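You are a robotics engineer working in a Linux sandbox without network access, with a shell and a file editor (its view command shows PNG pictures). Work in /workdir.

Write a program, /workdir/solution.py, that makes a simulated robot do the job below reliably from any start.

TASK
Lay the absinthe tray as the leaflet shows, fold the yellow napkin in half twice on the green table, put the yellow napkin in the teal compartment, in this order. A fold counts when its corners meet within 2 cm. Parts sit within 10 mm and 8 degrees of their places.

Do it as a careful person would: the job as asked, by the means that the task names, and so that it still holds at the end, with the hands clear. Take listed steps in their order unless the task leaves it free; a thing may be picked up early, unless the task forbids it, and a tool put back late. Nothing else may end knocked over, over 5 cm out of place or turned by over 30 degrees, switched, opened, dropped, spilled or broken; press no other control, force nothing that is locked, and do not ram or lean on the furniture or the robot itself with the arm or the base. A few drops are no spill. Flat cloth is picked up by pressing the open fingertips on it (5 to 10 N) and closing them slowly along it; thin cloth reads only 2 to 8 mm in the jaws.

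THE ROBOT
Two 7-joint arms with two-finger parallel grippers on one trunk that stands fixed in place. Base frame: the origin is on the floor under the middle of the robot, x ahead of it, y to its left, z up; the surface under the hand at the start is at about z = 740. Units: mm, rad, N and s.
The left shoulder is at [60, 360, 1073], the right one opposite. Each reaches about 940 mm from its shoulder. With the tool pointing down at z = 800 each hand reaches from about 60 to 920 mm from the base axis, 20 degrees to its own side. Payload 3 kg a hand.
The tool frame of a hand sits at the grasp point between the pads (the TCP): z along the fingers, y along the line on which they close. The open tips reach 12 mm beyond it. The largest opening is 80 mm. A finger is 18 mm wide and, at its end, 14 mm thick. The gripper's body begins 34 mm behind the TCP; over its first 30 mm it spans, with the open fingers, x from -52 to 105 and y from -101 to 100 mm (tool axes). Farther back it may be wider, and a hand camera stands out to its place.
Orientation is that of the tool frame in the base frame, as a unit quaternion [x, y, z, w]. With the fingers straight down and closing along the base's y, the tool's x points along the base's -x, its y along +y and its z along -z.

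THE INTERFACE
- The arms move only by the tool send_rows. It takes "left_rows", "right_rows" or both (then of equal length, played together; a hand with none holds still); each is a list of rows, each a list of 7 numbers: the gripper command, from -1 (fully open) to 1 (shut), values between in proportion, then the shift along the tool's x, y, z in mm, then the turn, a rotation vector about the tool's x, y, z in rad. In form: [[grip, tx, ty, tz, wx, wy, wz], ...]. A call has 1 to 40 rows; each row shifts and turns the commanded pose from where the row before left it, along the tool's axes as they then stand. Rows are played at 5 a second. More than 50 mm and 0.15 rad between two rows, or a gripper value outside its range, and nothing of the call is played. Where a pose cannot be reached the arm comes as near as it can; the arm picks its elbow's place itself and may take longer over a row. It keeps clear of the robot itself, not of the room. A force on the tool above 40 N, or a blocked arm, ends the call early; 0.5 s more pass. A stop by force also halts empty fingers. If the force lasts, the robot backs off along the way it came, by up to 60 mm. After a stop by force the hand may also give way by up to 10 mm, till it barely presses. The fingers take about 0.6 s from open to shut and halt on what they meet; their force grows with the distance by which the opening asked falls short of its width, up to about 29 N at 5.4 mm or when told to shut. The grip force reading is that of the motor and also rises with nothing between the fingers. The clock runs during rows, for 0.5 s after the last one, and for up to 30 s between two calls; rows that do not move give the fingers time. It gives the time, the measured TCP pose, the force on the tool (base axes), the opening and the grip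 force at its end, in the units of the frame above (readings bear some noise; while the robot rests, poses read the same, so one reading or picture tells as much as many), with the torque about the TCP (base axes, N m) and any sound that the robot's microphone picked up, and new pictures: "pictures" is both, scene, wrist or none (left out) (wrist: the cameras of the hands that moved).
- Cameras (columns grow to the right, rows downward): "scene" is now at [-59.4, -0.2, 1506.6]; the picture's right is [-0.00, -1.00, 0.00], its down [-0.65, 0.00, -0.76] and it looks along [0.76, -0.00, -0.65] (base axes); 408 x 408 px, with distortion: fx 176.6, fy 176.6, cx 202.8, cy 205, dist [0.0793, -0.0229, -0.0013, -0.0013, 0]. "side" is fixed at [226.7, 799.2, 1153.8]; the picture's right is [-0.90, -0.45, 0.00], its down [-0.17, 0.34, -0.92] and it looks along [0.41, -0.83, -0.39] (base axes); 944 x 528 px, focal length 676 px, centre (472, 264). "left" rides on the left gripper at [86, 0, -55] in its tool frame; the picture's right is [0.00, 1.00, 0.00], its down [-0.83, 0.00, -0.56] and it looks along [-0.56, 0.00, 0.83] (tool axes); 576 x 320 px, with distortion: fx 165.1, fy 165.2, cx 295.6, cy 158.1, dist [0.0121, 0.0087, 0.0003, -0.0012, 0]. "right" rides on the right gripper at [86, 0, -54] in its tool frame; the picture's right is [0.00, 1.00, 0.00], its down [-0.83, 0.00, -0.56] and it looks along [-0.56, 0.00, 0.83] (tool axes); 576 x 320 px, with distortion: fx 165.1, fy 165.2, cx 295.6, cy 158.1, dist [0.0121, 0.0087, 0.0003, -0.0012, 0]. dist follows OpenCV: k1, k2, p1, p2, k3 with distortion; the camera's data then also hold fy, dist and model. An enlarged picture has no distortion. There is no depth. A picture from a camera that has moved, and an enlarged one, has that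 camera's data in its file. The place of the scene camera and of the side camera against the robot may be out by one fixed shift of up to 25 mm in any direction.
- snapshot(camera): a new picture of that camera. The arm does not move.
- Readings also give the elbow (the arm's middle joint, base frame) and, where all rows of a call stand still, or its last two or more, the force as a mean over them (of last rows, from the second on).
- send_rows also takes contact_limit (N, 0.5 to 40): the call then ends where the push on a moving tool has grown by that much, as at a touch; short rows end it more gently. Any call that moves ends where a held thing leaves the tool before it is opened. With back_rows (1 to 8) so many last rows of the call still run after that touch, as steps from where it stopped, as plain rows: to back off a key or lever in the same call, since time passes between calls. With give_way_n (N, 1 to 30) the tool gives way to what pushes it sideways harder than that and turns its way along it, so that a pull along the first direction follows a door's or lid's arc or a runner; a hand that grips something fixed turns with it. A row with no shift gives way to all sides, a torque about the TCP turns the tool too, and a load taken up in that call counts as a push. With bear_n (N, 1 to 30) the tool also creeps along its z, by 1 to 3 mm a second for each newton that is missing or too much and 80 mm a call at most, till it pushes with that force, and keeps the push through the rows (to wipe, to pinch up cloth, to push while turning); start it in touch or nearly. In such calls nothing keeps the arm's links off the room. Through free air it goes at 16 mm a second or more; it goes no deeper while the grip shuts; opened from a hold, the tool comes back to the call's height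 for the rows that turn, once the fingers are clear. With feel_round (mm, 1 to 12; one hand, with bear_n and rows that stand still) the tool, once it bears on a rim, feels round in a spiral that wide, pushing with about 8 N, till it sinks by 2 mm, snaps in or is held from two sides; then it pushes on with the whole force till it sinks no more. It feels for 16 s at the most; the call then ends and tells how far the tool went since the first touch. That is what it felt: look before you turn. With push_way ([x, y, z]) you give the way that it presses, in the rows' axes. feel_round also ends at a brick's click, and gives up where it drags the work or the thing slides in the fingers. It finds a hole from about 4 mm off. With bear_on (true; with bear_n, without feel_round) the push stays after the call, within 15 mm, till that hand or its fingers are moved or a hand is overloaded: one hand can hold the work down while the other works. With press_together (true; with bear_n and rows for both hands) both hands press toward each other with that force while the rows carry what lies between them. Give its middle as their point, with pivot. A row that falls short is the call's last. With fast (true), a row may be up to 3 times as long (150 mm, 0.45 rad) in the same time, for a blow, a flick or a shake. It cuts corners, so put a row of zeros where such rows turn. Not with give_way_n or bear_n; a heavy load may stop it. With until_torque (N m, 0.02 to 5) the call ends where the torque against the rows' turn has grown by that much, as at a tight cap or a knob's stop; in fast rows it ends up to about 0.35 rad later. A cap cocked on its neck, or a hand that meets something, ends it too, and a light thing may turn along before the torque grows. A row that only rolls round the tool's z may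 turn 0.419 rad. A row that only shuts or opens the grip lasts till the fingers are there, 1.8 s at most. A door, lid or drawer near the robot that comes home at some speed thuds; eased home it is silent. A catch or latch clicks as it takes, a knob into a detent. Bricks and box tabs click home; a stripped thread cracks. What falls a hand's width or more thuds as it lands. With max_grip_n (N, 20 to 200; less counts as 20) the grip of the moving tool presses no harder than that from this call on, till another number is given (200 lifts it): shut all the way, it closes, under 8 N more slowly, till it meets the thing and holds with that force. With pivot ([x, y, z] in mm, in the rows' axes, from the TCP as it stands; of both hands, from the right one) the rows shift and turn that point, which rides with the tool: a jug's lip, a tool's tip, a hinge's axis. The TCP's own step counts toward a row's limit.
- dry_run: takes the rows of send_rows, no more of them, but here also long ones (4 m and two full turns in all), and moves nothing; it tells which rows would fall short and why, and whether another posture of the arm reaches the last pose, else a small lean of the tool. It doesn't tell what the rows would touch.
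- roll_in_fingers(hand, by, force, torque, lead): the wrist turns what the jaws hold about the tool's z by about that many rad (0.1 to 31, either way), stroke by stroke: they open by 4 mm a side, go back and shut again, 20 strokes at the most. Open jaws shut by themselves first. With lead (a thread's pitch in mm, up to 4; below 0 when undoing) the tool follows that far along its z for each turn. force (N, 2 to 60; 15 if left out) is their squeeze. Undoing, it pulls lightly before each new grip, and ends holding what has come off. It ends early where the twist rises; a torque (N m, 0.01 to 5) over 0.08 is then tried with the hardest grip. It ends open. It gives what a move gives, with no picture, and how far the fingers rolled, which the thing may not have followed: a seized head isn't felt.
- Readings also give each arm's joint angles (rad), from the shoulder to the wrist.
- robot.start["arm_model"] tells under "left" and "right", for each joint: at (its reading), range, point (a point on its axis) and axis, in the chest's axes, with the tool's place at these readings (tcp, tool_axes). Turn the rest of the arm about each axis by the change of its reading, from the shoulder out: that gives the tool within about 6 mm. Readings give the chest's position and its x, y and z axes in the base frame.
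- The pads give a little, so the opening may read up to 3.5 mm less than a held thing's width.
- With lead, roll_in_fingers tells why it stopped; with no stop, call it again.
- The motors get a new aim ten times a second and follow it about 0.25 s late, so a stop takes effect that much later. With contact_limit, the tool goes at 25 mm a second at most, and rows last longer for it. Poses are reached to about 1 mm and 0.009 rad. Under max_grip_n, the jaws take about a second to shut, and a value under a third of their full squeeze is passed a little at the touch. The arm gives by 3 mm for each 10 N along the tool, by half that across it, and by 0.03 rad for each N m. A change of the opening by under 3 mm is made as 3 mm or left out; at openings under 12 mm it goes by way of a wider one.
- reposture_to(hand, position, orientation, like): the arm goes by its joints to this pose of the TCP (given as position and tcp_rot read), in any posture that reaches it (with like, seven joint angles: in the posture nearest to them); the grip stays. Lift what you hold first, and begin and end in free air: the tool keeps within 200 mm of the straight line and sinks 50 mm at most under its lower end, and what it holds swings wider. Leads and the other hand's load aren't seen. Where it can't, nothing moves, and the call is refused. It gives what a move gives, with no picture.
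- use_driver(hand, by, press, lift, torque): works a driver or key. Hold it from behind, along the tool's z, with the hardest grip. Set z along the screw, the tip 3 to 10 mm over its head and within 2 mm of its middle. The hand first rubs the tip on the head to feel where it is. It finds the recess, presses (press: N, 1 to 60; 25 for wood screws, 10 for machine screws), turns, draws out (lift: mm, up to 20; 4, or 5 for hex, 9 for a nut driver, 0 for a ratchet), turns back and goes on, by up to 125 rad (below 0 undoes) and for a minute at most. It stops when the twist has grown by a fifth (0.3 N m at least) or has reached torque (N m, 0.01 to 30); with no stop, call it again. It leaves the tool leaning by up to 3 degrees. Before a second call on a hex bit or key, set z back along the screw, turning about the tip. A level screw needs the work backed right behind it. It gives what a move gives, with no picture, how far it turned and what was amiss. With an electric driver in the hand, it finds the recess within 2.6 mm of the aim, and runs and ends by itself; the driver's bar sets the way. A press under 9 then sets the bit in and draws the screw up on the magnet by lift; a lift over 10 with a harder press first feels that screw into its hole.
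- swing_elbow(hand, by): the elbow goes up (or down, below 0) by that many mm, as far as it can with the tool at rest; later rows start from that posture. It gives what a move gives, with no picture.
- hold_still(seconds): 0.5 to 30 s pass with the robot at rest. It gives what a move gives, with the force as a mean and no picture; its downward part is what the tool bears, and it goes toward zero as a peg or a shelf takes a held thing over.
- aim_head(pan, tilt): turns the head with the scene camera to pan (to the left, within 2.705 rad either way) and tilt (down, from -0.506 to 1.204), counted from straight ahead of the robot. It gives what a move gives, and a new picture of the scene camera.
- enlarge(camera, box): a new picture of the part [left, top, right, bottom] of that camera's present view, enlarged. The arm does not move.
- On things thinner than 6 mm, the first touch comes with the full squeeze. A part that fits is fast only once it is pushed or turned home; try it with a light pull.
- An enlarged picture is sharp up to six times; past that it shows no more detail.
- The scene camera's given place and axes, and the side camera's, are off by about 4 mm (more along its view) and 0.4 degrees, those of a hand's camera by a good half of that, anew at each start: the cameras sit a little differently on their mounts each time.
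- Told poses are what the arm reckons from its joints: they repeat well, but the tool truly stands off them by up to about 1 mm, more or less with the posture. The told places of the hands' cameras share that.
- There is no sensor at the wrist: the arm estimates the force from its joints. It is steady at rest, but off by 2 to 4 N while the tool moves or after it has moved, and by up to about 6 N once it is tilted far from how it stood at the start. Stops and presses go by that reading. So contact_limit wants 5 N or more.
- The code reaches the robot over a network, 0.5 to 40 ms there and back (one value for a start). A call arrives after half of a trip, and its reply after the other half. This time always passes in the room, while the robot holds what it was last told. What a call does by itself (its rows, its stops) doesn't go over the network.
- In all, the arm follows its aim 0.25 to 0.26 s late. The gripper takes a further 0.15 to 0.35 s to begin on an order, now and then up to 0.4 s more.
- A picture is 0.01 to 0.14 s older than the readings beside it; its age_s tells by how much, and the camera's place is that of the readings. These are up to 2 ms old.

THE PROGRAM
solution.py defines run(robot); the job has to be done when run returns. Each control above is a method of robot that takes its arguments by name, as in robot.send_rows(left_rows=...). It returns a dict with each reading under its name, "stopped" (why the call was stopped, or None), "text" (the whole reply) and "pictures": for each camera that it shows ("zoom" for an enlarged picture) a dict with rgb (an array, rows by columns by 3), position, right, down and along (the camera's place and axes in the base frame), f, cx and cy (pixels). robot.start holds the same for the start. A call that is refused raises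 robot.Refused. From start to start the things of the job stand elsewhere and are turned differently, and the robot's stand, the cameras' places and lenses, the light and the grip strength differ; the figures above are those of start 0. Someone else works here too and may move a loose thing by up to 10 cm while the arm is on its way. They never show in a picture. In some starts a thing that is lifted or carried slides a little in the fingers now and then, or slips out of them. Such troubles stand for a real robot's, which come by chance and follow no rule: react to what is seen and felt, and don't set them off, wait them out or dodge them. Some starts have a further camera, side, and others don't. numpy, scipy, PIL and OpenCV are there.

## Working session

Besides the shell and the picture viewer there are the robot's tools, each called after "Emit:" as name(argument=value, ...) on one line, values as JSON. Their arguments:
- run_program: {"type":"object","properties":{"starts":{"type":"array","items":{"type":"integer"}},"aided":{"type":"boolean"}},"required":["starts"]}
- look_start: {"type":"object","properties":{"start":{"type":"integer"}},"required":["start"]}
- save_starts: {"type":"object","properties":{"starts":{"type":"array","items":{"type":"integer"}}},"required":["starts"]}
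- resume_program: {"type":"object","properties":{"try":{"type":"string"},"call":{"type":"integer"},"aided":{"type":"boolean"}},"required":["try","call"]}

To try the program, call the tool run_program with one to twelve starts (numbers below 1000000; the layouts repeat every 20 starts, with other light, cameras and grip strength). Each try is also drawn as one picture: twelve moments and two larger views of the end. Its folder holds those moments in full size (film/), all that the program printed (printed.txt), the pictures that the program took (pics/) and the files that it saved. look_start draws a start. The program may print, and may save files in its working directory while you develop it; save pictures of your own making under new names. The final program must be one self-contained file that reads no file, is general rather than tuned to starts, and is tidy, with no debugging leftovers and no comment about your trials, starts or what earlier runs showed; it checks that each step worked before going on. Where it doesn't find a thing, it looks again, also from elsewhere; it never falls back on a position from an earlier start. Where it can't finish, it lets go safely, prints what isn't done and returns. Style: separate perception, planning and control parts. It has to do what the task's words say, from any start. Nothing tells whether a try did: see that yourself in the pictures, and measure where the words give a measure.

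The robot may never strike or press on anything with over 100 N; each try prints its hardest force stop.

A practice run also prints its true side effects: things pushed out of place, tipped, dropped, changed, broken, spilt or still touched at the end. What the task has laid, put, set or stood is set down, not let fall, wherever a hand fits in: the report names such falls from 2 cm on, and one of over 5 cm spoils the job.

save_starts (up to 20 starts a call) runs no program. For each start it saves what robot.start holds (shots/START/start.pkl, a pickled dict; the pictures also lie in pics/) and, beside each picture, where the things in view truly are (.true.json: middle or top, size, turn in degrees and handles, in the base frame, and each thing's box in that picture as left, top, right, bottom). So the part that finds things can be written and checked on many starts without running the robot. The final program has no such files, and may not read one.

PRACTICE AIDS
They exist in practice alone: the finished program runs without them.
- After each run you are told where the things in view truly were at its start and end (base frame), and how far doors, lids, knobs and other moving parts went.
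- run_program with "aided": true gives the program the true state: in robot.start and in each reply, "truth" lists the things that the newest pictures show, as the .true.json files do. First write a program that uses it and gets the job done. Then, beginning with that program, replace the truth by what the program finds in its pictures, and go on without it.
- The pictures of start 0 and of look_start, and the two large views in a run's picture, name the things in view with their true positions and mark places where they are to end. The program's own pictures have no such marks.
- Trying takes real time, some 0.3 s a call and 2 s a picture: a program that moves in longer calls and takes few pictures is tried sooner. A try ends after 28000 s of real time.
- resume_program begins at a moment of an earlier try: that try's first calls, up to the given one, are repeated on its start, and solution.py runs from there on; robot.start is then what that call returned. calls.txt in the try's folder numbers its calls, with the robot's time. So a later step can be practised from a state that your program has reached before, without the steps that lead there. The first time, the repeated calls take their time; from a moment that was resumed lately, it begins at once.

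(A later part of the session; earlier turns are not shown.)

```bash
cd /workdir; cat src/2_perception.py
```

```text
# ======================================================================== perception

Layer = namedtuple('Layer', 'z lines colour weight', defaults=(None, 1))
Match = namedtuple('Match', 'fit frame')

# Tints are log(red / green), log(blue / green) and log(green), counted from those of the table.
COLOURS = {
    'green': ((0, 0, -0.1), (0.2, 0.2, 1.2)),
    'yellow': ((0.45, -0.88, 0.35), (0.3, 0.55, 1.3)),
    'white': ((0.28, 0.17, 0.9), (0.2, 0.2, 0.7)),
    'paper': ((0.28, 0.13, 0.6), (0.2, 0.2, 0.7)),
    'wood': ((0.56, -0.19, 0.2), (0.22, 0.22, 0.9)),
    'teal': ((-0.42, 0.33, 0), (0.3, 0.25, 1)),
    'steel': ((0.25, 0.15, 0.4), (0.3, 0.22, 2.5)),
}


def circle(radius, x=0, y=0):
    return (ring(radius, 0, 36)[[*range(36), 0], :2] + [x, y]).tolist()


def mirrored(half):
    """A closed outline from its half at positive y, given with x falling."""
    return [*half, *[(x, -y) for x, y in reversed(half)], half[0]]


def box(length, width, x=0, y=0):
    return np.add(mirrored([(length, width), (-length, width)]), [x, y]).tolist()


SPOON_OUTLINE = mirrored([(75.5, 0), (60, 10.8), (18, 19.6), (13, 19.6), (7, 17.6), (-10.5, 6),
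                          (-11, 4.1), (-71, 5.9), (-75.5, 2.5)])
RINGS = [circle(58.2, *LARGE_RING[:2]), circle(30.5, *SMALL_RING[:2])]

# What a camera above sees of each thing: level lines, counterclockwise round their colour.
MODELS = {
    'table': [Layer(0, [[(-8.7, 400), (-8.7, -400)]], 'green')],
    'leaflet': [Layer(1, [[(0, 210), (0, -210)]], 'paper'),
                Layer(9, [[(10, 210), (0, 210)], [(0, -210), (10, -210)]], 'paper', 0.5)],
    'tray': [Layer(6, [box(99, 98, *COMPARTMENT[:2])], 'teal', 0.5), Layer(6, RINGS, None, 2),
             Layer(21, [box(106, 171)])],
    'rest': [Layer(6, [box(120, 25)], 'wood')],
    'saucer': [Layer(15, [circle(50)], 'white'), Layer(18.5, [circle(53.8)])],
    'carafe': [Layer(107.5, [circle(11.6)], 'wood'), Layer(50, [circle(27)], None, 0.5),
               Layer(1, [circle(26.5)], None, 0.5)],
    'spoon': [Layer(2, [SPOON_OUTLINE], 'steel')],
    'cube': [Layer(16, [box(8, 8)], 'white'), Layer(16, [box(8, 8)]), Layer(0, [box(8, 8)])],
    'glass': [Layer(127.3, [circle(36.4)], None, 2), Layer(102, [circle(33.4)]),
              Layer(47, [circle(19.8)]), Layer(3, [circle(32.3)])],
}
HULLS = {'leaflet': [(x, y, 1.75 * x) for x in (0, 150) for y in (-212, 212)],
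         'saucer': ring(52, 15, 24)}
CELL = {'table': 3, 'leaflet': 5, 'tray': 6, 'rest': 5, 'saucer': 3, 'spoon': 3}  # else 2 mm
GOOD_FIT = {'table': 0.4, 'leaflet': 0.5, 'tray': 0.55, 'rest': 0.45, 'saucer': 0.5, 'carafe': 0.3,
            'spoon': 0.34, 'cube': 0.36, 'glass': 0.22}
PAD_CORNER = (8.1, 50.0, -4.9)  # of an open finger, where it is nearest to the camera
FINGER_OUTLINES = [[(-1, 13), (15, 13), (15, -8), (-1, -8)], [(7, -5), (17, -5), (34, -36), (14, -36)]]
PAD_EDGES = [(-13, -7.4), (0, 0), (0, -1.5), (10, -7.3)]  # as seen from 100 mm


def likeness(colour, tints):
    middle, spread = np.float32(COLOURS[colour])
    apart = (tints - middle) / spread
    return np.clip(2 - 1.5 * np.sqrt(np.einsum('ijk,ijk->ij', apart, apart)), 0, 1)


class Patch:
    """A level grid of square cells; its rows run along x and its columns along y."""

    def __init__(self, centre, reach, cell):
        self.half = np.ceil(np.broadcast_to(reach, 2) / cell).astype(int)
        self.origin, self.cell = np.asarray(centre)[:3] - [*self.half * cell, 0], cell
        self.size = tuple((2 * self.half[::-1] + 1).tolist())

    def points(self, rows, columns):
        return self.origin + self.cell * np.stack([rows, columns, 0 * rows], axis=-1)


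class View:
    """A picture without distortion, and the camera that took it."""

    def __init__(self, picture, place, axes):
        self.place, self.axes = np.asarray(place, float), axes
        f, cx, cy = picture['f'], picture['cx'] - 0.5, picture['cy'] - 0.5
        self.lens = np.array([[f, 0, cx], [0, f, cy], [0, 0, 1]])
        red, green, blue = np.log(picture['rgb'].astype('f4') + 6).transpose(2, 0, 1)
        self.tints = cv2.GaussianBlur(np.dstack([red - green, blue - green, green]), (0, 0), 0.7)
        self.clear = np.ones(green.shape, 'f4')

    def pixels(self, points):
        seen = (points - self.place) @ self.axes.T @ self.lens.T
        return seen[..., :2] / np.maximum(seen[..., 2:], 1)

    def rays(self, pixels):
        pixels = np.concatenate([pixels, np.ones_like(pixels[..., :1])], axis=-1)
        return pixels @ np.linalg.inv(self.lens).T @ self.axes

    def box(self, point, span):
        """The part of the picture, in its own proportions, that shows a span round a point."""
        size = np.array(self.clear.shape[::-1])
        depth = (point - self.place) @ self.axes[2]
        half = size / 2 * np.clip(span * self.lens[0, 0] / depth / size[1], 1 / 6, 1)
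        middle = np.clip(self.pixels(point), half, size - half)
        return [*middle - half, *middle + half]

    def hide(self, points):
        """Leaves out what lies behind the hull of the points."""
        hull = cv2.convexHull(np.clip(self.pixels(points), -1e4, 1e4).astype('i4'))
        cv2.fillConvexPoly(self.clear, hull, 0)

    def cross_out(self, name, frame):
        """Leaves out a thing that has been found, lest its edges pass for another's."""
        if name in HULLS:
            self.hide(placed(frame, HULLS[name]))
        for layer in MODELS[name]:
            for line in layer.lines:
                pixels = self.pixels(placed(frame, [(x, y, layer.z) for x, y in line]))
                cv2.polylines(self.clear, [np.clip(pixels, -1e4, 1e4).astype('i4')], False, 0, 5)

    def table_tint(self):
        red, blue, _ = self.tints.transpose(2, 0, 1)
        return self.tints[(red < -0.08) & (red > -0.45) & (blue < -0.15) & (blue > -0.6)]

    def plan(self, image, patch):
        """An image of this view laid onto a patch, and where the view covers it."""
        cells = np.column_stack([(0, patch.cell, 0), (patch.cell, 0, 0), patch.origin - self.place])
        mapping = self.lens @ self.axes @ cells
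        flags = cv2.INTER_LINEAR | cv2.WARP_INVERSE_MAP
        return (cv2.warpPerspective(image, mapping, patch.size, None, flags, cv2.BORDER_REPLICATE),
                cv2.warpPerspective(self.clear, mapping, patch.size, None, flags))

    def evidence(self, patch, colour):
        """Per cell: the doubled direction of any edge there, however faint, and the colour."""
        distance = abs(self.place[2] - patch.origin[2])
        fine = int(np.clip(round(patch.cell * self.lens[0, 0] / distance / 1.3), 1, 4))
        middle = patch.points(*patch.half)
        finer = Patch(middle, (patch.half * fine + fine // 2 - 0.01) * patch.cell / fine,
                      patch.cell / fine)
        tints, clear = self.plan(self.tints, finer)
        dx, dy = (cv2.Sobel(tints, -1, *order, scale=1 / 8) for order in ((0, 1), (1, 0)))
        xx, yy, xy = (np.einsum('ijk,ijk->ij', a, b) for a, b in ((dx, dx), (dy, dy), (dx, dy)))
        layers = np.dstack([xx - yy, 2 * xy, xx + yy, clear])
        layers = cv2.GaussianBlur(cv2.resize(layers, patch.size, interpolation=cv2.INTER_AREA),
                                  (0, 0), 0.7)
        clear = (layers[..., 3:] > 0.95).astype('f4')
        if not clear.any():
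            return 0, clear
        edges = layers[..., :2] / (layers[..., 2:3] + 4 * np.median(layers[..., 2:3][clear > 0]))
        shade = (cv2.resize(likeness(colour, tints), patch.size, interpolation=cv2.INTER_AREA)
                 if colour else 0 * clear)
        return np.dstack([edges, shade]) * clear, clear


def extent(layer):
    return np.linalg.norm(np.concatenate(layer.lines), axis=1).max()


def templates(layer, yaws, cell, half):
    """For each yaw, the evidence that a layer should leave, as weights per cell."""
    pieces = []
    for line in layer.lines:
        corners = np.array(line) @ [1, 1j] / cell
        counts = np.ceil(2 * np.abs(np.diff(corners))).astype(int)
        pieces.append(np.append(corners[0], divided(corners, counts)))
    middles = np.concatenate([(piece[1:] + piece[:-1]) / 2 for piece in pieces])
    steps = np.concatenate([np.diff(piece) for piece in pieces])
    shares = layer.weight * np.abs(steps) / np.abs(steps).sum()
    for turn in np.exp(1j * yaws):
        points, outward = middles * turn + half * (1 + 1j), -1j * turn * steps / np.abs(steps)
        marks = [(0, points, (outward ** 2).real), (1, points, (outward ** 2).imag)]
        if layer.colour:
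            marks += [(2, points - side * outward * max(1, 2 / cell), side) for side in (1, -1)]
        weights = np.zeros((2 * half + 1, 2 * half + 1, 3), 'f4')
        for kind, at, value in marks:
            np.add.at(weights, (np.rint(at.real).astype(int), np.rint(at.imag).astype(int), kind),
                      value * shares)
        yield weights


def search(model, views, frame, reach, turns, cell):
    """Where near a frame, and in which of the turns from it, a model fits the views best."""
    yaws, reach = frame[3] + np.asarray(turns, float), np.ceil(np.broadcast_to(reach, 2) / cell)
    fits = np.zeros((len(yaws), *(2 * reach + 1).astype(int)), 'f4')
    for layer in model:
        half = int((extent(layer) + 2) / cell) + 3
        patch = Patch(frame[:3] + UP * layer.z, (reach + half - 0.01) * cell, cell)
        found, cover = map(sum, zip(*(view.evidence(patch, layer.colour) for view in views)))
        found = np.zeros(3, 'f4') + found / np.maximum(cover, 1)
        for fit, weights in zip(fits, templates(layer, yaws, cell, half)):
            fit += cv2.matchTemplate(found, weights, cv2.TM_CCORR)
    fits /= sum(layer.weight * (2 if layer.colour else 1) for layer in model)
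    peak = np.array(np.unravel_index(fits.argmax(), fits.shape))
    low = np.maximum(peak - 3, 0)
    near = fits[tuple(slice(a, b + 4) for a, b in zip(low, peak))]
    turn, *cells = low + ndimage.center_of_mass(np.maximum(near - fits.max() * 0.9, 1e-9))
    return Match(float(fits.max()), np.array([*frame[:2] + (cells - reach) * cell, frame[2],
                                              np.interp(turn, range(len(yaws)), yaws)]))


def locate(name, views, frame, reach, swing):
    """The best match for a thing within a reach and a turn of a frame, coarse and then fine."""
    model, cell = MODELS[name], CELL.get(name, 2)
    swing = min(swing, math.pi / SYMMETRY.get(name, 1)) * (SYMMETRY.get(name) != 24)
    for cell in (cell, cell / 4):
        step = 1.2 * cell / max(map(extent, model))
        count = math.ceil(swing / step)
        match = search(model, views, frame, reach, step * np.arange(-count, count + 1), cell)
        frame, reach, swing = match.frame, np.minimum(reach, 2 * cell), min(swing, step)
    return match


def napkin_outline(views, centre, reach, cell=0.5):
    """The points round the largest yellow area near a centre and at its height."""
    patch = Patch(centre, reach, cell)
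    plans = [view.plan(likeness('yellow', view.tints), patch) for view in views]
    vote = sum((yellow - 0.5) * clear for yellow, clear in plans)
    mask = (cv2.GaussianBlur(vote, (0, 0), 1.3) > 0.01).astype('u1')
    contours = cv2.findContours(mask, cv2.RETR_EXTERNAL, cv2.CHAIN_APPROX_NONE)[0]
    if not any(cv2.contourArea(contour) * cell ** 2 > 1500 for contour in contours):
        return None
    columns, rows = max(contours, key=cv2.contourArea)[:, 0].T
    return patch.points(rows, columns)


def area(outline):
    return cv2.contourArea(outline[:, :2].astype('f4'))


def farthest(outline, way):
    """The tip of an outline in a direction."""
    along = outline @ heading(way)
    middle = outline[along > along.max() - 2].mean(axis=0)
    return middle + heading(way) * (along.max() - middle @ heading(way))


def corners_of(outline, way=0.0):
    """Near left, near right, far right and far left, looking along a way."""
    return np.array([farthest(outline, way + turn * DEG) for turn in (135, -135, -45, 45)])


def tips(outline):
    """The points at which an outline turns sharply round its area."""
    points = outline[:, 0] + 1j * outline[:, 1]
    turn = np.angle((np.roll(points, -9) - points) * (points - np.roll(points, 9)).conj())
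    return outline[(turn > 0.52) & (turn == ndimage.maximum_filter1d(turn, 9, mode='wrap'))]


class Camera:
    """The head's camera."""

    def __init__(self, robot, name):
        self.robot, self.name = robot, name
        self.whole, self.tint = robot.start['pictures'][name], np.zeros(3, 'f4')

    def shoot(self, box):
        return self.robot.enlarge(camera=self.name, box=list(map(float, box)))['pictures']['zoom']

    def view(self, picture):
        view = View(picture, picture['position'],
                    np.array([picture['right'], picture['down'], picture['along']]))
        view.tints -= self.tint
        return view

    def look(self, point, span):
        return self.view(self.shoot(self.view(self.whole).box(point, span)))

    def balance(self, views):
        """Counts all tints from that of the table in these views."""
        self.tint = np.median(np.concatenate([view.table_tint() for view in views]), axis=0)


class HandCamera(Camera):
    """A hand's camera. Its mount is a little off, so it is measured against the fingers."""

    def __init__(self, robot, arms, hand):
        super().__init__(robot, hand)
        told, pose = super().view(self.whole), arms.pose(hand)
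        self.arms, self.axes = arms, told.axes @ tool_axes(pose)
        self.place = (told.place - pose[:3]) @ tool_axes(pose)

    def calibrate(self, pictures):
        """Takes pictures in which the open fingers stand before changing ground."""
        views = [View(picture, 100 * UP, np.array([[0, 1, 0], [1, 0, 0], -UP]))
                 for picture in pictures]
        self.balance(views)
        ends = []
        for side in (1, -1):
            model = [Layer(0, [np.multiply(PAD_EDGES, (1, side))])]
            corner = search(model, views, np.array([44, 60 * side, 0, 0]), 9, [0], 0.4).frame
            ends.append(np.array([corner[1], corner[0], 100]))
        middle = (ends[0] + ends[1]) * PAD_CORNER[1] / (ends[0][0] - ends[1][0])
        self.place = np.multiply(PAD_CORNER, (1, 0, 1)) - middle @ self.axes

    def stance(self):
        return self.arms.pose(self.name), self.arms.opening(self.name)

    def view(self, picture, stance=None):
        """The view in a pose and with an opening, less the hand itself and the horizon."""
        pose, opening = stance or self.stance()
        axes = tool_axes(pose)
        view = View(picture, pose[:3] + axes @ self.place, self.axes @ axes.T)
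        view.tints -= self.tint
        for side, outline in itertools.product((1, -1), FINGER_OUTLINES):
            corners = [(x, (opening / 2 + y) * side, z) for x in (-12, 12) for y, z in outline]
            view.hide(pose[:3] + corners @ axes.T)
        view.hide(pose[:3] + lattice((-900, 16), (-900, 900), (-35,)) @ axes.T)
        grid = np.dstack(np.meshgrid(*map(np.arange, view.clear.shape[::-1]))).astype('f4')
        view.clear *= view.rays(grid)[..., 2] < -0.1
        return view


class Eyes:
    """Keeps the scene, a dict of frames by name, and measures the napkin."""

    def __init__(self, robot, arms):
        self.cameras = {hand: HandCamera(robot, arms, hand) for hand in HANDS}
        self.head = Camera(robot, 'scene')
        self.scene, self.napkin, self.shots = {}, None, {hand: [] for hand in HANDS}

    def glance(self, near):
        """Takes each hand's picture of the table under it, and one of what lies nearer."""
        for hand, camera in self.cameras.items():
            column = camera.whole['cx']
            for top in (2, 102) if near else (102,):
                picture = camera.shoot((column - 180, top, column + 180, top + 200))
                self.shots[hand].append((picture, camera.stance()))

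    def take_stock(self, laid):
        """Finds all but the laid parts in the glances taken; returns the names that it missed."""
        views, missed = [], []
        for hand, camera in self.cameras.items():
            shots, self.shots[hand] = self.shots[hand], []
            if not self.scene:
                camera.calibrate([picture for picture, _ in shots[1:]])
            views += [camera.view(*shot) for shot in shots]
        outline = napkin_outline(views, np.array([600, 0, TABLE + 1]), (450, 650), 2)
        if outline is None:
            missed.append('napkin')
        else:
            self.napkin = corners_of(outline)
        for name in MODELS:
            if name not in laid and not self.recognise(name, views):
                missed.append(name)
                continue
            for view in views:
                view.cross_out(name, self.scene[name])
        return missed

    def recognise(self, name, views):
        """Looks for a thing where it was last, and then everywhere."""
        known = self.scene.get(name)
        if known is not None and self.confirm(name, views, known, 12):
            if np.all(np.abs(self.scene[name] - known) < (5, 5, 1, 2 * DEG)):
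                self.scene[name] = known  # it may have been measured from nearer by
            return True
        front = self.scene.get('table', [370])[0]
        if name == 'table':
            searches = [((front, 0, TABLE), (220, 0), 0)]
        else:
            searches = [((front + 350, 0, TABLE), (350, 700), 0.25 if name == 'leaflet' else 4)]
        if name == 'spoon' and 'rest' in self.scene:
            searches.append((self.scene['rest'][:3] + UP * HEIGHT['rest'], 60, 4))
        match = max((locate(name, views, np.append(middle, 0), reach, swing)
                     for middle, reach, swing in searches), key=lambda match: match.fit)
        if name in PARTS and match.frame[2] == TABLE:
            match = locate(name, views, shifted(match.frame, UP * self.footing(match.frame)), 8, 0.1)
        return self.accept(name, match, lenient=True)

    def footing(self, frame):
        """How far the tray's floor raises a part that lies in that place."""
        _, _, length, width, _, floor = SOLIDS['tray'][0]
        x, y, _ = seen_from(self.scene.get('tray', np.zeros(4)), frame[:3])
        return floor * (abs(x) < length and abs(y) < width)

    def look(self, hand, point, span):
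        return self.cameras[hand].look(point, span)

    def look_at(self, hand, name, span):
        return self.look(hand, self.scene[name][:3] + UP * HEIGHT[name], span)

    def accept(self, name, match, lenient):
        good = match.fit > GOOD_FIT[name] * (0.7 if lenient else 1)
        if good:
            self.scene[name] = match.frame
        return good

    def confirm(self, name, views, frame, reach, swing=0.2, lenient=False):
        """Notes where a thing is, if it is seen within reach of a frame."""
        match = locate(name, views, frame, reach, swing * (name != 'table'))
        return self.accept(name, match, lenient)

    def has_moved(self, hand, name):
        """Whether a thing fits a hand's view clearly better elsewhere than where it was."""
        views, frame = [self.look(hand, self.scene[name][:3], 1000)], self.scene[name]
        here, best = locate(name, views, frame, 6, 0.04), locate(name, views, frame, 110, 0.3)
        return best.fit > max(here.fit + 0.12, 0.6 * GOOD_FIT[name])

    def outline(self, hand, point, span):
        outline = napkin_outline([self.look(hand, point, span)], point, 0.65 * span)
        if outline is None:
            raise Trouble('the napkin is not in sight')
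        return outline

    def flat_napkin(self, hand):
        """The corners of the whole napkin."""
        outline = self.outline(hand, self.napkin.mean(axis=0), 440)
        if not 0.9 < area(outline) / NAPKIN_SIDE ** 2 < 1.1:
            raise Trouble('the napkin is not seen lying flat')
        self.napkin = corners_of(outline)
        return self.napkin

    def napkin_sides(self):
        """The same corners, each seen by the hand that stands over its side."""
        corners = self.napkin.copy()
        for hand, side in zip(HANDS, ([0, 3], [1, 2])):
            corners[side] = corners_of(self.outline(hand, corners[side].mean(axis=0), 280))[side]
        if np.abs(corners - self.napkin).max() > 12:
            raise Trouble('the napkin has moved')
        return corners

    def strip(self, hand):
        """The frame mid on the near end of the once folded napkin, x along it; and its width."""
        outline = self.outline(hand, self.napkin.mean(axis=0), 400)
        front = self.scene['table'][0]
        cuts = np.array([[f(outline[np.abs(outline[:, 0] - front - x) < 3, 1]) for f in (np.max, np.min)]
                         for x in (10, 200)])
        way = math.atan2(cuts[1].mean() - cuts[0].mean(), 190)
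        frame = np.array([front + 10, cuts[0].mean(), TABLE + 1, way])
        far = seen_from(frame, outline)
        far = np.median(far[(np.abs(far[:, 1]) < 55) & (far[:, 0] > 100), 0])
        return placed(frame, (far - 303, 0, 0, 0)), cuts[0, 0] - cuts[0, 1]

    def strip_end(self, expected):
        """The frame mid on the end of the strip that has been laid down first."""
        corners = {}
        for hand, side in SIDE.items():
            point = placed(expected, (0, 76 * side, -11))
            corners[hand] = farthest(self.outline(hand, point, 150), expected[3] + side * 135 * DEG)
        self.seen_corners = corners
        middle = (corners['left'] + corners['right']) / 2
        return np.array([*middle[:2], expected[2], bearing(corners['left'] - corners['right']) - math.pi / 2])

    def loose_tips(self, point):
        """The napkin's visible tips at the corner nearest to the robot, as the head sees them."""
        view = self.head.look(point, 150)
        if not self.head.tint.any():
            self.head.balance([view])
            view.tints -= self.head.tint
        outline = napkin_outline([view], point, 110)
        if outline is None:
            return np.array([point])
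        nearest = farthest(outline, math.pi)
        return np.array([nearest, *(tip for tip in tips(outline) if distance(tip, nearest) < 40)])

    def folded_napkin(self, hand):
        """The loose corners and the closed one; the latter from the sides, as it may be bent."""
        outline = self.outline(hand, self.napkin.mean(axis=0), 330)
        if not 0.2 < area(outline) / NAPKIN_SIDE ** 2 < 0.3:
            raise Unfinished('the napkin does not lie folded twice')
        loose = farthest(outline, math.pi)
        frame = np.append(loose, bearing(outline.mean(axis=0) - loose))
        local = seen_from(frame, outline)
        cuts = [local[np.abs(local[:, 0] - x) < 3, 1] for x in (130, 145, 160)]
        left, right = np.mean([(cut.max(), cut.min()) for cut in cuts], axis=0)
        return loose, placed(frame, (145 + (left - right) / 2, (left + right) / 2, 0))

    def overhang(self, hand, point):
        """The tip of the loose corners; the table's edge is measured anew beside it."""
        views = [self.look(hand, point, 170)]
        self.scene['table'] = locate('table', views, self.scene['table'], (6, 0), 0).frame
        outline = napkin_outline(views, point, 100)
        if outline is None:
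            raise Trouble('the napkin is not in sight')
        return farthest(outline, math.pi)

    def napkin_in_tray(self, hand):
        frame = placed(self.scene['tray'], (*COMPARTMENT, 0))
        outline = seen_from(frame, self.outline(hand, frame[:3] + UP * 4, 330))
        within = np.abs(outline[:, :2]).max(axis=1) < 104
        return within.mean() > 0.85 and 0.18 < area(outline) / NAPKIN_SIDE ** 2 < 0.3
```

```bash
cd /workdir; cat src/3_planning.py; 
```

```text
# ======================================================================== planning

Grip = namedtuple('Grip', 'opening release narrowest widest')
Transfer = namedtuple('Transfer', 'cost name hand grasp release spin spot')

GRIPS = {
    'carafe': Grip(60, 56, 20, 34),
    'saucer': Grip(30, 20, 1.5, 12),
    'glass': Grip(80, 80, 60, 76),
    'spoon': Grip(30, 24, 5, 15),
    'cube': Grip(36, 26, 11, 21),
}
SPOON_GRIP, SPOON_TAPER = 9.1, 0.055
IMPOSSIBLE = 1000.0

HAND_BODY = np.concatenate([
    lattice((-28, 0, 28), np.linspace(-102, 102, 13), (-34,)),
    lattice((-30, 30), np.linspace(-102, 102, 9), (-70, -115)),
    lattice((0,), (-102, 106), (-70, -120)),
    lattice((74, 109), (-14, 14), (-48, -80)),
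    lattice((55,), (0,), (-75,)),
    lattice((-37, 37), (-88,), (-150,)),
    ring(46, -145, 8), ring(50, -180, 8)])
WRIST_RADIUS = 70
UPPER_ARM, FOREARM = 326.6, 392.8


def finger_points(opening):
    half = opening / 2
    side = np.concatenate([lattice((-9, 9), (half, half + 14), (12,)),
                           lattice((-9, 9), (half + 15,), (-6,)),
                           lattice((-10, 10), (half + 26,), (-28,))])
    return np.concatenate([side, side * [1, -1, 1]])


def outline_points(name):
    """Points round the foot of a part's prisms, in its own frame."""
    return np.concatenate([
        (lattice((-length, 0, length), (-width, width), (0,))[:, None]
         + ring(rounding, 0, 12) + [x, y, 0]).reshape(-1, 3).round(1)
        for x, y, length, width, rounding, _ in SOLIDS[name]])


def load_points(name, held):
    """The same points in the frame of a tool that has the given pose in the part's frame."""
    return (outline_points(name) - held[:3]) @ tool_axes(held)


def wrist_centres(hand, poses):
    along = tool_axes(poses)[..., 2]
    hub = poses[..., :3] - 207 * along
    inward = shoulder(hand) - hub
    inward -= along * np.sum(inward * along, axis=-1, keepdims=True)
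    return hub + 88 * inward / np.linalg.norm(inward, axis=-1, keepdims=True)


def penalty(room, least, ample):
    """Nothing with ample room, growing as the room shrinks, prohibitive below the least."""
    return 4 * (np.maximum(0, ample - room) / (ample - least)) ** 2 + IMPOSSIBLE * (room < least)


def strain(hand, poses):
    """The cost of poses near the limits of the arm, taken with its elbow up."""
    arm = wrist_centres(hand, poses) - shoulder(hand)
    stretch = np.linalg.norm(arm, axis=-1)
    twist = np.abs(wrist_twist(hand, poses))
    cosine = (FOREARM ** 2 + stretch ** 2 - UPPER_ARM ** 2) / (2 * FOREARM * stretch)
    forearm_dip = np.arccos(np.minimum(cosine, 1)) - np.arcsin(arm[..., 2] / stretch) + 12 * DEG
    along = tool_axes(poses)[..., 2]
    outward = np.sum(along[..., :2] * arm[..., :2], axis=-1) / np.hypot(arm[..., 0], arm[..., 1])
    bend = np.arctan2(-along[..., 2], outward) - forearm_dip
    return (penalty(719 - stretch, 4, 30) + penalty(stretch, 218, 280) + penalty(bend, -0.45, 0.05)
            + penalty(164 * DEG - twist, 8 * DEG, 40 * DEG) + 0.1 * twist)


def within_reach(hand, pose):
    """The pose, leaned toward the shoulder no more than the arm needs."""
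    away = bearing(pose[:3] - shoulder(hand)) - pose[3]
    for lean in np.arange(0, 36, 4) * DEG:
        leaned = wound(hand, pose + lean * np.array([0, 0, 0, 0, math.cos(away), -math.sin(away)]))
        if np.linalg.norm(wrist_centres(hand, leaned) - shoulder(hand)) < 705:
            break
    return leaned


def pinch_pose(point, depth, yaw=0.0, pitch=0.0, roll=0.0):
    """The pose whose pads hold the point so far beyond the TCP."""
    pose = pose_at(point, yaw, pitch, roll)
    return shifted(pose, -depth * tool_axes(pose)[:, 2])


def grasps(name, on_rest, to_table):
    """The ways to hold a part: pose to take it, pose to let it go (in its frame), and cost."""
    if name == 'saucer':
        # Held by its sloping wall it hangs askew, so the hand leans out to level it.
        for side, pitch, roll in itertools.product((1, -1), (0, -12, 12), (36, 29, 22)):
            take = pinch_pose((0, 48 * side, 10), 12, 0, pitch * DEG, 22 * DEG * side)
            sin, cos, askew = math.sin(roll * DEG), math.cos(roll * DEG), (51 - roll) * DEG
            height = 52.9 * cos - 28.2 * sin + 37 * math.sin(askew) + 9 * math.cos(askew)
            leave = pose_at((take[0], 54 * side, height), 0, pitch * DEG, roll * DEG * side)
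            yield take, leave, abs(pitch) / 4 + (36 - roll) / 4
        return
    point, depth, tip_gap = {'carafe': ((0, 0, 92), 0, 0), 'glass': ((0, 0, 118), 0, 0),
                             'spoon': ((-40, 0, 2), 7.5, 1), 'cube': ((0, 0, 10), 5, 3)}[name]
    for yaw in (math.pi, 0) if name == 'spoon' else (0,):
        for pitch in np.array([0, 10, -10, 20, -20, 28, -28]) * DEG:
            deep = pinch_pose(point, depth, yaw, pitch)
            lowest = tip_gap + 12 * math.cos(pitch) + 9 * abs(math.sin(pitch))
            shallow = shifted(deep, UP * max(0, lowest - deep[2]))
            take, leave = deep if on_rest else shallow, shallow if to_table or not on_rest else deep
            yield take, leave, (pitch / (14 * DEG)) ** 2 + (name == 'spoon' and yaw == 0)


def spins(count):
    return np.arange(count) * 2 * math.pi / count


def spun(frame, spin):
    return np.asarray(frame) + [0, 0, 0, spin]


class Linkage:
    """The joints of one arm, which follows a path with the least motion of them."""

    TWISTING = np.array([0, 0, 1, 0, 0.6, 0, 0])
    CAUTION = np.array([2.5, 1, 2.5, 0.2, 2.5, 1, 1])

    def __init__(self, hand, start):
        model, chest = start['arm_model'][hand], np.array(start['chest position'])
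        self.hand, self.rest = hand, np.array(model['at'])
        self.points, self.tcp = model['point'] + chest, model['tcp'] + chest
        self.axes = np.array([unit(axis) for axis in model['axis']])
        self.tool, (self.low, self.high) = np.array(model['tool_axes']).T, np.array(model['range']).T

    def forward(self, angles):
        """The tool's place and axes, and the Jacobian (in metres)."""
        turn, shift, points, axes = np.eye(3), np.zeros(3), [], []
        joints = Rotation.from_rotvec(self.axes * (angles - self.rest)[:, None]).as_matrix()
        for point, axis, joint in zip(self.points, self.axes, joints):
            points.append(turn @ point + shift)
            axes.append(turn @ axis)
            shift, turn = shift + turn @ (point - joint @ point), turn @ joint
        tcp = turn @ self.tcp + shift
        return tcp, turn @ self.tool, np.hstack([np.cross(axes, tcp - points) / 1000, axes]).T

    def stepped(self, angles, place, axes):
        """The angles one step nearer to a pose, and the way they can change under a still tool."""
        here, turned, jacobian = self.forward(angles)
        error = np.append((place - here) / 1000, cv2.Rodrigues(axes @ turned.T)[0])
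        left, gains, right = np.linalg.svd(jacobian)
        step = error @ left * gains / (gains ** 2 + 1e-4) @ right[:6]
        return angles + step / max(1, np.abs(step).max() / 0.3), right[6]

    def unwinding(self, angles, place, axes):
        """The postures on the way to the least twisted one for a pose."""
        postures = []
        for _ in range(120):
            before, (angles, free) = angles, self.stepped(angles, place, axes)
            push = np.exp(4 * (angles - self.high)) - np.exp(4 * (self.low - angles))
            angles = angles - free * np.clip(0.4 * free @ (angles * self.TWISTING + 2 * push),
                                             -0.06, 0.06)
            postures.append(angles)
            if np.abs(angles - before).max() < 0.006:
                break
        return postures

    def natural(self, pose):
        way, side = bearing(pose[:3] - shoulder(self.hand)), SIDE[self.hand]
        guess = np.array([-side * way, 0.3, 0, 2.0, 0, 0.8, side * (pose[3] - way)])
        return self.unwinding(guess, pose[:3], tool_axes(pose))[-1]

    def rehearsal(self, angles, path):
        """The cost of coming near the ends of the joints along a path."""
        path = np.array(path)
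        path, leeway = divided(path, step_counts(path, 30, 0.1)), math.inf
        for pose, axes in zip(path, tool_axes(path)):
            for _ in range(2):
                angles, _ = self.stepped(angles, pose[:3], axes)
            room = np.minimum(angles - self.low, self.high - angles) / self.CAUTION
            leeway = min(leeway, room.min())
        return penalty(max(leeway, 0.04), 0.04, 0.3) + 40 * (leeway < 0.04)


class Planner:
    """Chooses grasps and routes among the things of the scene, a dict of frames by name."""

    def __init__(self, scene, linkages):
        self.scene, self.linkages = scene, linkages

    def goal(self, name):
        """Where a part belongs on the tray, drawn halfway to the part that bears it."""
        scene = self.scene
        goal = placed(scene['tray'], (*PLACES[name], 0))
        if SUPPORT[name] != 'tray':
            seat = placed(scene[SUPPORT[name]], (BLADE_MIDDLE * (name == 'cube'), 0, 0))
            goal[:2] += (seat - placed(scene['tray'], PLACES['saucer']))[:2] / 2
        return goal

    def misfit(self, name):
        """How far a part is from its goal, as a share of what is let pass."""
        frame, goal = self.scene[name], self.goal(name)
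        turn = wrap(frame[3] - goal[3], 2 * math.pi / SYMMETRY[name]) * (SYMMETRY[name] < 24)
        return max(np.linalg.norm(frame[:3] - goal[:3]) / 5, abs(turn) / (5 * DEG))

    def prisms(self, points, skip):
        """For each prism near the points: their distances beside it and over its top."""
        low, high = points[..., :2].reshape(-1, 2).min(0), points[..., :2].reshape(-1, 2).max(0)
        for name, frame in self.scene.items():
            outside = np.linalg.norm(np.clip(frame[:2], low, high) - frame[:2])
            if name in skip or (outside > 400 and name != 'table'):
                continue
            local = seen_from(frame, points)
            for x, y, length, width, rounding, top in SOLIDS[name]:
                dx, dy = np.abs(local[..., 0] - x) - length, np.abs(local[..., 1] - y) - width
                beside = (np.hypot(np.maximum(dx, 0), np.maximum(dy, 0))
                          + np.minimum(np.maximum(dx, dy), 0) - rounding)
                yield beside, local[..., 2] - top

    def gaps(self, points, skip=()):
        """For each prism near the points: their distances from it."""
        for beside, over in self.prisms(points, skip):
            yield (np.hypot(np.maximum(beside, 0), np.maximum(over, 0))
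                   + np.minimum(np.maximum(beside, over), 0))

    @staticmethod
    def hand_points(hand, poses, tool_points):
        """The wrist, then the given points of the tool, at each of the poses."""
        points = poses[:, None, :3] + np.einsum('kij,nj->kni', tool_axes(poses), tool_points)
        return np.concatenate([wrist_centres(hand, poses)[:, None], points], axis=1)

    def crowding(self, hand, poses, opening, skip=()):
        """The cost of poses that bring the hand close to things."""
        points = self.hand_points(hand, poses, np.concatenate([HAND_BODY, finger_points(opening)]))
        cost, body = np.zeros(len(poses)), len(HAND_BODY) + 1
        for gap in self.gaps(points, skip):
            gap[:, 0] -= WRIST_RADIUS
            cost += penalty(gap[:, :body].min(axis=1), 3, 28)
            cost += penalty(gap[:, body:].min(axis=1), -1, 7)
        return cost

    def best_spins(self, hand, frame, local, turns, opening, skip):
        """Costs and turns about a thing's axis for a pose in its frame: a few good, unlike ones."""
        poses = wound(hand, [placed(spun(frame, turn), local) for turn in turns])
        cost = np.maximum(strain(hand, poses), strain(hand, shifted(poses, UP * 60)))
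        if cost.min() < IMPOSSIBLE:
            cost += self.crowding(hand, poses, opening, skip)
        chosen = []
        while cost.min() < IMPOSSIBLE and len(chosen) < 3:
            chosen.append((cost.min(), turns[cost.argmin()]))
            cost[np.abs(wrap(turns - chosen[-1][1])) < 40 * DEG] = IMPOSSIBLE
        return chosen

    def viewpoint(self, hand, point, yaw, height):
        """A pose from which the hand's camera looks at a point, if it can from straight above."""
        changes = lattice(spins(4), np.array([0, 17, 34]) * DEG, np.array([0, -15, 15]) * DEG)
        poses = np.array([pose_at(point, *change + (yaw, -19 * DEG, 0)) for change in changes])
        sight = (86 - height * math.sin(19 * DEG), 0, height * math.cos(19 * DEG) - 55)
        poses = wound(hand, shifted(poses, -tool_axes(poses) @ sight))
        cost = strain(hand, poses) + self.crowding(hand, poses, 80)
        return poses[np.argmin(cost + 2 * (changes[:, 0] > 0) + 6 * np.abs(changes[:, 1:]).sum(1))]

    def release_pose(self, move, held):
        target = self.goal(move.name) if move.spot is None else move.spot
        return wound(move.hand, placed(spun(target, move.spin), held))

    @staticmethod
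    def slid(move, opening):
        """The hold at this opening: the spoon's handle tapers, so it tells how far that slid."""
        change = (opening - SPOON_GRIP) * (move.name == 'spoon')
        return shifted(move.release, (-change / SPOON_TAPER * (abs(change) > 0.5), 0, 0))

    def carrying_cost(self, move):
        linkage = self.linkages[move.hand]
        start = shifted(wound(move.hand, placed(self.scene[move.name], move.grasp)), UP * 50)
        end = self.release_pose(move, move.release)
        path = self.route(move.hand, start, shifted(end, UP * 35), linkage.natural(start), 30,
                          load_points(move.name, move.release), (move.name,))
        return linkage.rehearsal(linkage.natural(start), [*path, end, shifted(end, UP * 90)])

    def transfer(self, name, spot=None, bound=IMPOSSIBLE):
        """The best way for one hand to bring a part to its goal, or to a spot on the table."""
        frame, grip, turns = self.scene[name], GRIPS[name], spins(SYMMETRY[name])
        target = self.goal(name) if spot is None else spot
        on_rest = name == 'spoon' and frame[2] > TABLE + 10
        ways, options, best = grasps(name, on_rest, spot is not None), [], None
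        for hand, (take, leave, cost) in itertools.product(HANDS, ways):
            takes = self.best_spins(hand, frame, take, turns, grip.opening,
                                    (name, 'rest') if on_rest else (name,))
            leaves = takes and self.best_spins(hand, target, leave, turns, grip.release, (name,))
            options += [Transfer(cost + taking + leaving, name, hand, placed((0, 0, 0, turn), take),
                                 leave, spin, spot)
                        for (taking, turn), (leaving, spin) in itertools.product(takes, leaves)]
        for option in sorted(options, key=lambda option: option.cost)[:12]:
            if option.cost < bound - 0.5:
                option = option._replace(cost=option.cost + self.carrying_cost(option))
                if option.cost < bound:
                    best, bound = option, option.cost
        return best

    def free_spots(self, name, napkin):
        """Clear spots that both arms reach, the most promising first."""
        front, frame, goal = self.scene['table'][0], self.scene[name], self.goal(name)
        size = np.linalg.norm(outline_points(name), axis=1).max()
        spots = lattice(np.arange(front + size + 35, 760, 30), np.arange(-300, 301, 30), (TABLE,))
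        cost = sum(np.linalg.norm(spots[:, :2] - end[:2], axis=1) for end in (frame, goal)) / 150
        for hand in HANDS:
            cost += penalty(830 - np.linalg.norm(spots[:, :2] - shoulder(hand)[:2], axis=1), 0, 90)
        for beside, over in self.prisms(spots, (name, 'table')):
            cost += penalty(beside - size, 8, 40 if over[0] > -30 else 110)
        inside = np.array([cv2.pointPolygonTest(napkin[:, :2].astype('f4'), tuple(spot[:2]), True)
                           for spot in spots])
        cost += 1.5 * (inside > 0) + 4 * (np.abs(inside) < size + 12)
        spots[:, 2] += inside > 0
        return [spots[i] for i in np.argsort(cost)[:4] if cost[i] < IMPOSSIBLE]

    def next_transfer(self, name, napkin):
        """Straight to the goal if one hand does that with ease, else to where the other takes over."""
        best = self.transfer(name)
        if best and best.cost < 12:
            return best
        bound = best.cost - 6 if best else IMPOSSIBLE
        turns = spins(8) if name == 'spoon' else [self.scene['tray'][3]]
        for point, turn in itertools.product(self.free_spots(name, napkin), turns):
            spot = np.array([*point, turn])
            first = self.transfer(name, spot, bound)
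            second = first and Planner({**self.scene, name: spot}, self.linkages).transfer(
                name, bound=bound - first.cost)
            if second:
                best, bound = first, first.cost + second.cost
        if best is None:
            raise Trouble(f'no way to bring the {name} to its place')
        return best

    def route(self, hand, start, goal, angles, opening, load=(), skip=()):
        """Poses from start to goal that keep the hand and its load (tool points) off all things.

        The load stays low, and over the bare table where it can.
        """
        tool = np.concatenate([HAND_BODY, finger_points(opening), np.reshape(load, (-1, 3))])
        middle, best = (start + goal) / 2, (math.inf, None)
        detours = [np.zeros(3), *ring(90, 0, 6), *ring(190, 0, 8)]
        for detour, share in itertools.product(detours, (0.5, 0.1, 0.9)):
            via = shifted(middle, detour)
            via[3:] = start[3:] + share * (goal[3:] - start[3:])
            corners = np.array([start, via, goal])
            path = np.vstack([start, divided(corners, step_counts(corners, 30, 0.14))])
            rise, exposed = np.zeros(len(path)), np.zeros(len(path), bool)
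            for beside, over in self.prisms(self.hand_points(hand, path, tool), skip):
                beside[:, 0] -= WRIST_RADIUS
                over[:, 0] -= WRIST_RADIUS
                rise = np.maximum(rise, np.where(beside < 24, 16 - over, 0).max(axis=1))
            if len(load):
                for beside, _ in self.prisms(self.hand_points(hand, path, load), (*skip, 'table')):
                    exposed |= beside[:, 1:].min(axis=1) < 12
            height = path[:, 2] + ndimage.maximum_filter1d(rise, 3)
            path[:, 2] = np.minimum(np.maximum.accumulate(height),
                                    np.maximum.accumulate(height[::-1])[::-1])
            climb = path[:, 2].max() - max(start[2], goal[2])
            effort = strain(hand, path).max() - strain(hand, np.array([start, goal])).max()
            effort = max(0, effort) + 0.7 * max(0, exposed.sum() - 4)
            cost = len(path) * 0.3 + climb / (12 if len(load) else 40) + effort
            if cost < best[0]:
                path = np.vstack([path, goal])
                winding = self.linkages[hand].rehearsal(angles, [start, *path])
                best = min(best, (cost + winding, path), key=lambda option: option[0])
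                if climb < 15 and effort + winding < 1:
                    break
        return best[1]
```

```bash
cd /workdir; cat src/5_task.py; cat dev/b.sh dev/z.py dev/z2.py dev/zs.sh dev/snap.py
```

```text
# ======================================================================== the job

def parking(hand):
    return pose_at((380, 540 * SIDE[hand], 1050))


class Worker:
    """What all steps share: the arms, the eyes and what is known of the scene."""

    def __init__(self, robot):
        self.arms = Arms(robot)
        self.eyes = Eyes(robot, self.arms)
        self.scene, self.laid = self.eyes.scene, []
        self.planner = Planner(self.scene, self.arms.linkages)

    def travel(self, hand, pose, opening=None, load=(), skip=(), **options):
        """Takes a hand to a pose by a clear route; the jaws change only once it is there."""
        self.arms.unwind(hand)
        start = self.arms.pose(hand)
        path = list(self.planner.route(hand, start, wound(hand, pose), self.arms.angles(hand),
                                       self.arms.opening(hand), load, skip))
        if opening is not None:
            path.append(np.append(path[-1], opening))
        self.arms.move({hand: path}, slack=12, turn=0.145, rest=1, **options)
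        self.arms.unwind(hand)

    def rise(self, hand, height):
        """Lifts a hand straight out from among the things."""
        pose = self.arms.pose(hand)
        if pose[2] < height - 10:
            top = within_reach(hand, shifted(pose, UP * (height - pose[2])))
            self.arms.play({hand: [shifted(pose, UP * min(30, height - pose[2])), top]}, step=25)

    def park(self, hand):
        """Takes an empty hand aside, by its joints if the arm cannot follow the route."""
        pose = parking(hand)
        if np.linalg.norm(self.arms.pose(hand)[:3] - pose[:3]) > 20:
            try:
                self.travel(hand, pose)
            except Trouble:
                self.rise(hand, 1100)
                self.arms.reposture(hand, pose, self.arms.linkages[hand].natural(pose))

    def look_from_above(self, hand, point, yaw, height):
        self.park(OTHER[hand])
        self.travel(hand, self.planner.viewpoint(hand, point, yaw, height), 80)

    def survey(self, offsets=(0, -30, 30)):
        """Looks over the table from above all things on it, and from elsewhere if one is missed."""
        arms = self.arms
        arms.play({hand: [np.append(shifted(arms.pose(hand), UP * (1060 - arms.pose(hand)[2])), 80)]
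                   for hand in HANDS})
        for offset in offsets:
            for x in (400, 560, 720):
                arms.play({hand: [pose_at((x + offset, y + offset, 1060), 0, -19 * DEG)]
                           for hand, y in zip(HANDS, (270, -290))}, rest=1)
                self.eyes.glance(near=x == 400)
            missed = self.eyes.take_stock(self.laid)
            if not missed:
                return
        raise Unfinished('not found: ' + ', '.join(missed))

    def persist(self, step, tries):
        """Repeats a step until it reports that it is done, looking anew after each trouble."""
        for attempt in range(tries):
            try:
                if step():
                    return
            except Trouble as trouble:
                print(f'Looking again: {trouble}')
                self.let_go_safely()
                for hand in HANDS:
                    self.park(hand)
                self.survey(np.roll((-30, 30, 0), attempt))
        raise Unfinished(f'given up after {tries} tries')

    def let_go_safely(self):
        """Lowers what the fingers still hold until it rests, opens them and lifts the hands."""
        arms = self.arms
        holding = [hand for hand in HANDS if arms.holds(hand)]
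        if holding:
            arms.play({hand: [shifted(arms.pose(hand), UP * (TABLE + 22 - arms.pose(hand)[2]))]
                       for hand in holding}, step=5, contact_limit=5)
        for hand in holding:
            arms.jaws([hand], min(80, arms.opening(hand) + 24), jaw_step=6)
        for hand in HANDS:
            self.rise(hand, 940)


class TrayLayer:
    """Puts the parts on the tray."""

    def __init__(self, worker):
        self.worker, self.arms, self.eyes = worker, worker.arms, worker.eyes
        self.scene, self.planner, self.laid = worker.scene, worker.planner, worker.laid
        self.measured_tray, self.missed = None, set()

    def measure_tray(self):
        """Takes a close look at the rings, unless the tray is still where that last showed it."""
        if self.laid[1:] or np.array_equal(self.scene['tray'], self.measured_tray):
            return
        rings = placed(self.scene['tray'], (-15, *LARGE_RING[1:]))
        self.worker.look_from_above('right', rings, 0, 230)
        view = self.eyes.look('right', rings, 300)
        if not self.eyes.confirm('tray', [view], self.scene['tray'], 10, 0.05, lenient=True):
            raise Trouble('the tray is not where it was')
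        self.measured_tray = self.scene['tray']

    def lay_next(self):
        """One transfer of the next part toward its place; True once all parts are laid."""
        name = PARTS[len(self.laid)]
        self.measure_tray()
        move = self.planner.next_transfer(name, self.eyes.napkin)
        self.worker.park(OTHER[move.hand])
        if not self.approach(move):
            return False
        if self.planner.misfit(name) > 1:
            self.pick(move)
            self.put(move)
            if move.spot is not None:
                return False
        if self.inspect(move):
            self.laid.append(name)
        return len(self.laid) == len(PARTS)

    def grasp_pose(self, move):
        return wound(move.hand, placed(self.scene[move.name], move.grasp))

    def approach(self, move):
        """Comes down over the part, looking on the way; False if it has to be planned anew."""
        name, hand, grip = move.name, move.hand, GRIPS[move.name]
        over_top = HEIGHT[name] + 14 - move.grasp[2]
        planned = self.scene[name]
        for height in (110, 25, 25, 25):
            before = self.scene[name]
            hover = shifted(self.grasp_pose(move), UP * (over_top + height))
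            if height > 50:
                self.worker.travel(hand, within_reach(hand, hover), grip.opening)
            else:
                self.arms.move({hand: [hover]}, step=30, rest=1)
            view = self.eyes.look_at(hand, name, 200 if height > 50 else 150)
            reach = 12 if before[2] > TABLE + 100 else 35
            if not self.eyes.confirm(name, [view], before, reach, lenient=name in self.missed):
                self.missed.add(name)
                raise Trouble(f'the {name} is not where it was')
            now = self.scene[name]
            if distance(planned, now) > 12 or abs(wrap(now[3] - planned[3])) > 10 * DEG:
                break
            if height < 50 and distance(before, now) < 3.5:
                return True
        return False

    def pick(self, move):
        name, hand, arms = move.name, move.hand, self.arms
        grasp = self.grasp_pose(move)
        arms.move({hand: [shifted(grasp, UP * (HEIGHT[name] + 22 - move.grasp[2]))]}, step=10)
        arms.play({hand: [grasp]}, step=5, contact_limit=6)
        if arms.pose(hand)[2] > grasp[2] + 4:
            arms.play({hand: [grasp]}, step=3, contact_limit=6)
        if arms.pose(hand)[2] > grasp[2] + 4:
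            raise Trouble(f'the fingers met something over the {name}')
        arms.jaws([hand], 0, jaw_step=6)
        self.check_hold(move)

    def check_hold(self, move):
        grip = GRIPS[move.name]
        if not grip.narrowest <= self.arms.opening(move.hand) <= grip.widest:
            raise Trouble(f'the {move.name} is not in the fingers')

    def put(self, move):
        """Carries the part to where it is to go, or back if that cannot be done."""
        name, hand, taken = move.name, move.hand, self.arms.pose(move.hand)
        try:
            self.arms.move({hand: [shifted(taken, UP * (70 if name == 'saucer' else 30))]}, step=10)
            self.bring_over(move, self.planner.release_pose(move, move.release))
            if move.spot is None and self.eyes.has_moved(hand, SUPPORT[name]):
                if SUPPORT[name] in self.laid:
                    self.laid.pop()
                raise Trouble(f'the {SUPPORT[name]} has moved')
            held = self.planner.slid(move, self.arms.opening(hand))
            release = self.planner.release_pose(move, held)
            self.arms.move({hand: [shifted(release, UP * 22)]}, step=10)
            self.check_hold(move)
        except Trouble:
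            if self.arms.holds(hand):
                back = wound(hand, placed(spun(self.scene[name], move.grasp[3] - move.release[3]),
                                          move.release))
                self.bring_over(move, back)
                self.set_down(move, back)
            raise
        self.set_down(move, release)
        self.scene[name] = spun(self.planner.goal(name) if move.spot is None else move.spot,
                                move.spin)

    def bring_over(self, move, pose):
        self.check_hold(move)
        self.worker.travel(move.hand, shifted(pose, UP * 35), skip=(move.name,), step=30,
                           load=load_points(move.name, move.release))
        self.check_hold(move)

    def set_down(self, move, pose):
        """Lowers the part until it rests, lets it go and leaves it."""
        name, hand, arms = move.name, move.hand, self.arms
        arms.play({hand: [pose]}, step=3, contact_limit=5)
        if arms.pose(hand)[2] > pose[2] + 2:
            arms.play({hand: [pose]}, step=2, contact_limit=5)
        arms.jaws([hand], GRIPS[name].release, jaw_step=4)
        away = shifted(pose, -tool_axes(pose)[:, 2] * 22 if name == 'saucer' else UP * 22)
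        arms.play({hand: [away]}, step=5)
        hover = shifted(away, UP * (HEIGHT[name] + 60 - move.release[2]))
        arms.play({hand: [np.append(within_reach(hand, hover), max(60, GRIPS[name].release))]},
                  step=25, rest=1)

    def inspect(self, move):
        """Whether the part is in its place, looking from further sides where that is in doubt."""
        name, hand, eyes = move.name, move.hand, self.eyes
        expected, yaw, views = self.scene[name], self.arms.pose(hand)[3], []
        for turn in (0, 60, -60):
            if views:
                top = expected[:3] + UP * HEIGHT[name]
                self.worker.look_from_above(hand, top, yaw + turn * DEG, 190)
            views.append(eyes.look_at(hand, name, 130 if name == 'cube' else 200))
            found = eyes.confirm(name, views, expected, 4 if name == 'cube' and not turn else 14)
            if found and self.planner.misfit(name) < 1:
                return True
        if not found:
            raise Trouble(f'the {name} is not where it was put')
        return False
#!/bin/bash
cd /workdir; cat src/0_head.py src/1_geometry.py src/2_perception.py src/3_planning.py src/3b_cloth_planning.py src/4_control.py src/5_task.py src/6_cloth.py "$@" > solution.py

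# ---- cloth-only harness with real perception
def skip_tray(stow=True):
    TrayLayer.lay_next = lambda self: True; DEV.skip = ['cube']
    if not stow:
        def stow_(self):
            self.look_at_napkin('right', 0, 300); self.eyes.folded_napkin('right'); return True
        NapkinFolder.stow = stow_
def film(cams=('side',), span=330):
    def after(s, r, paths, **k):
        if DEV.filming and len(paths) == 2: snap('film', (s.pose('left') + s.pose('right'))[:3] / 2 * [1, 1, .5] + [0, 0, 370], span, cams)
    DEV.filming = False; hook(Arms, 'play', after=after)
    hook(Eyes, 'strip', after=lambda *a: setattr(DEV, 'filming', True))
def setup():
    skip_tray(False); v = variant('z2'); film(); LEANS[:] = [(32, 22)[v % 2], 16]; log('VARIANT', LEANS[0])
cd /workdir; date; for r in runs/$1*; do echo "${r##*start} $(grep -hE 'VARIANT' $r/log.txt | sed 's/ #.*//; s/VARIANT //') $(grep -hE "NAP (${2:-pinch|tent|folded|clamp|end})|Error|PRINT" $r/log.txt | sed 's/ #.*//; s/NAP //; s/ True centre.*//; s/ F \[.*//; s/span.*//' | tr '\n' '|' | cut -c1-${3:-420})"; done | sort -k2,2V

def snap(tag, point, span, cams=('side', 'scene')):
    w = DEV.w; DEV.tag = tag; point = np.array(point[:3], float)
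    for c in cams:
        if c in HANDS: w.eyes.look(c, point, span)
        elif c in w.arms.robot.start['pictures']: Camera(w.arms.robot, c).look(point, span)
```

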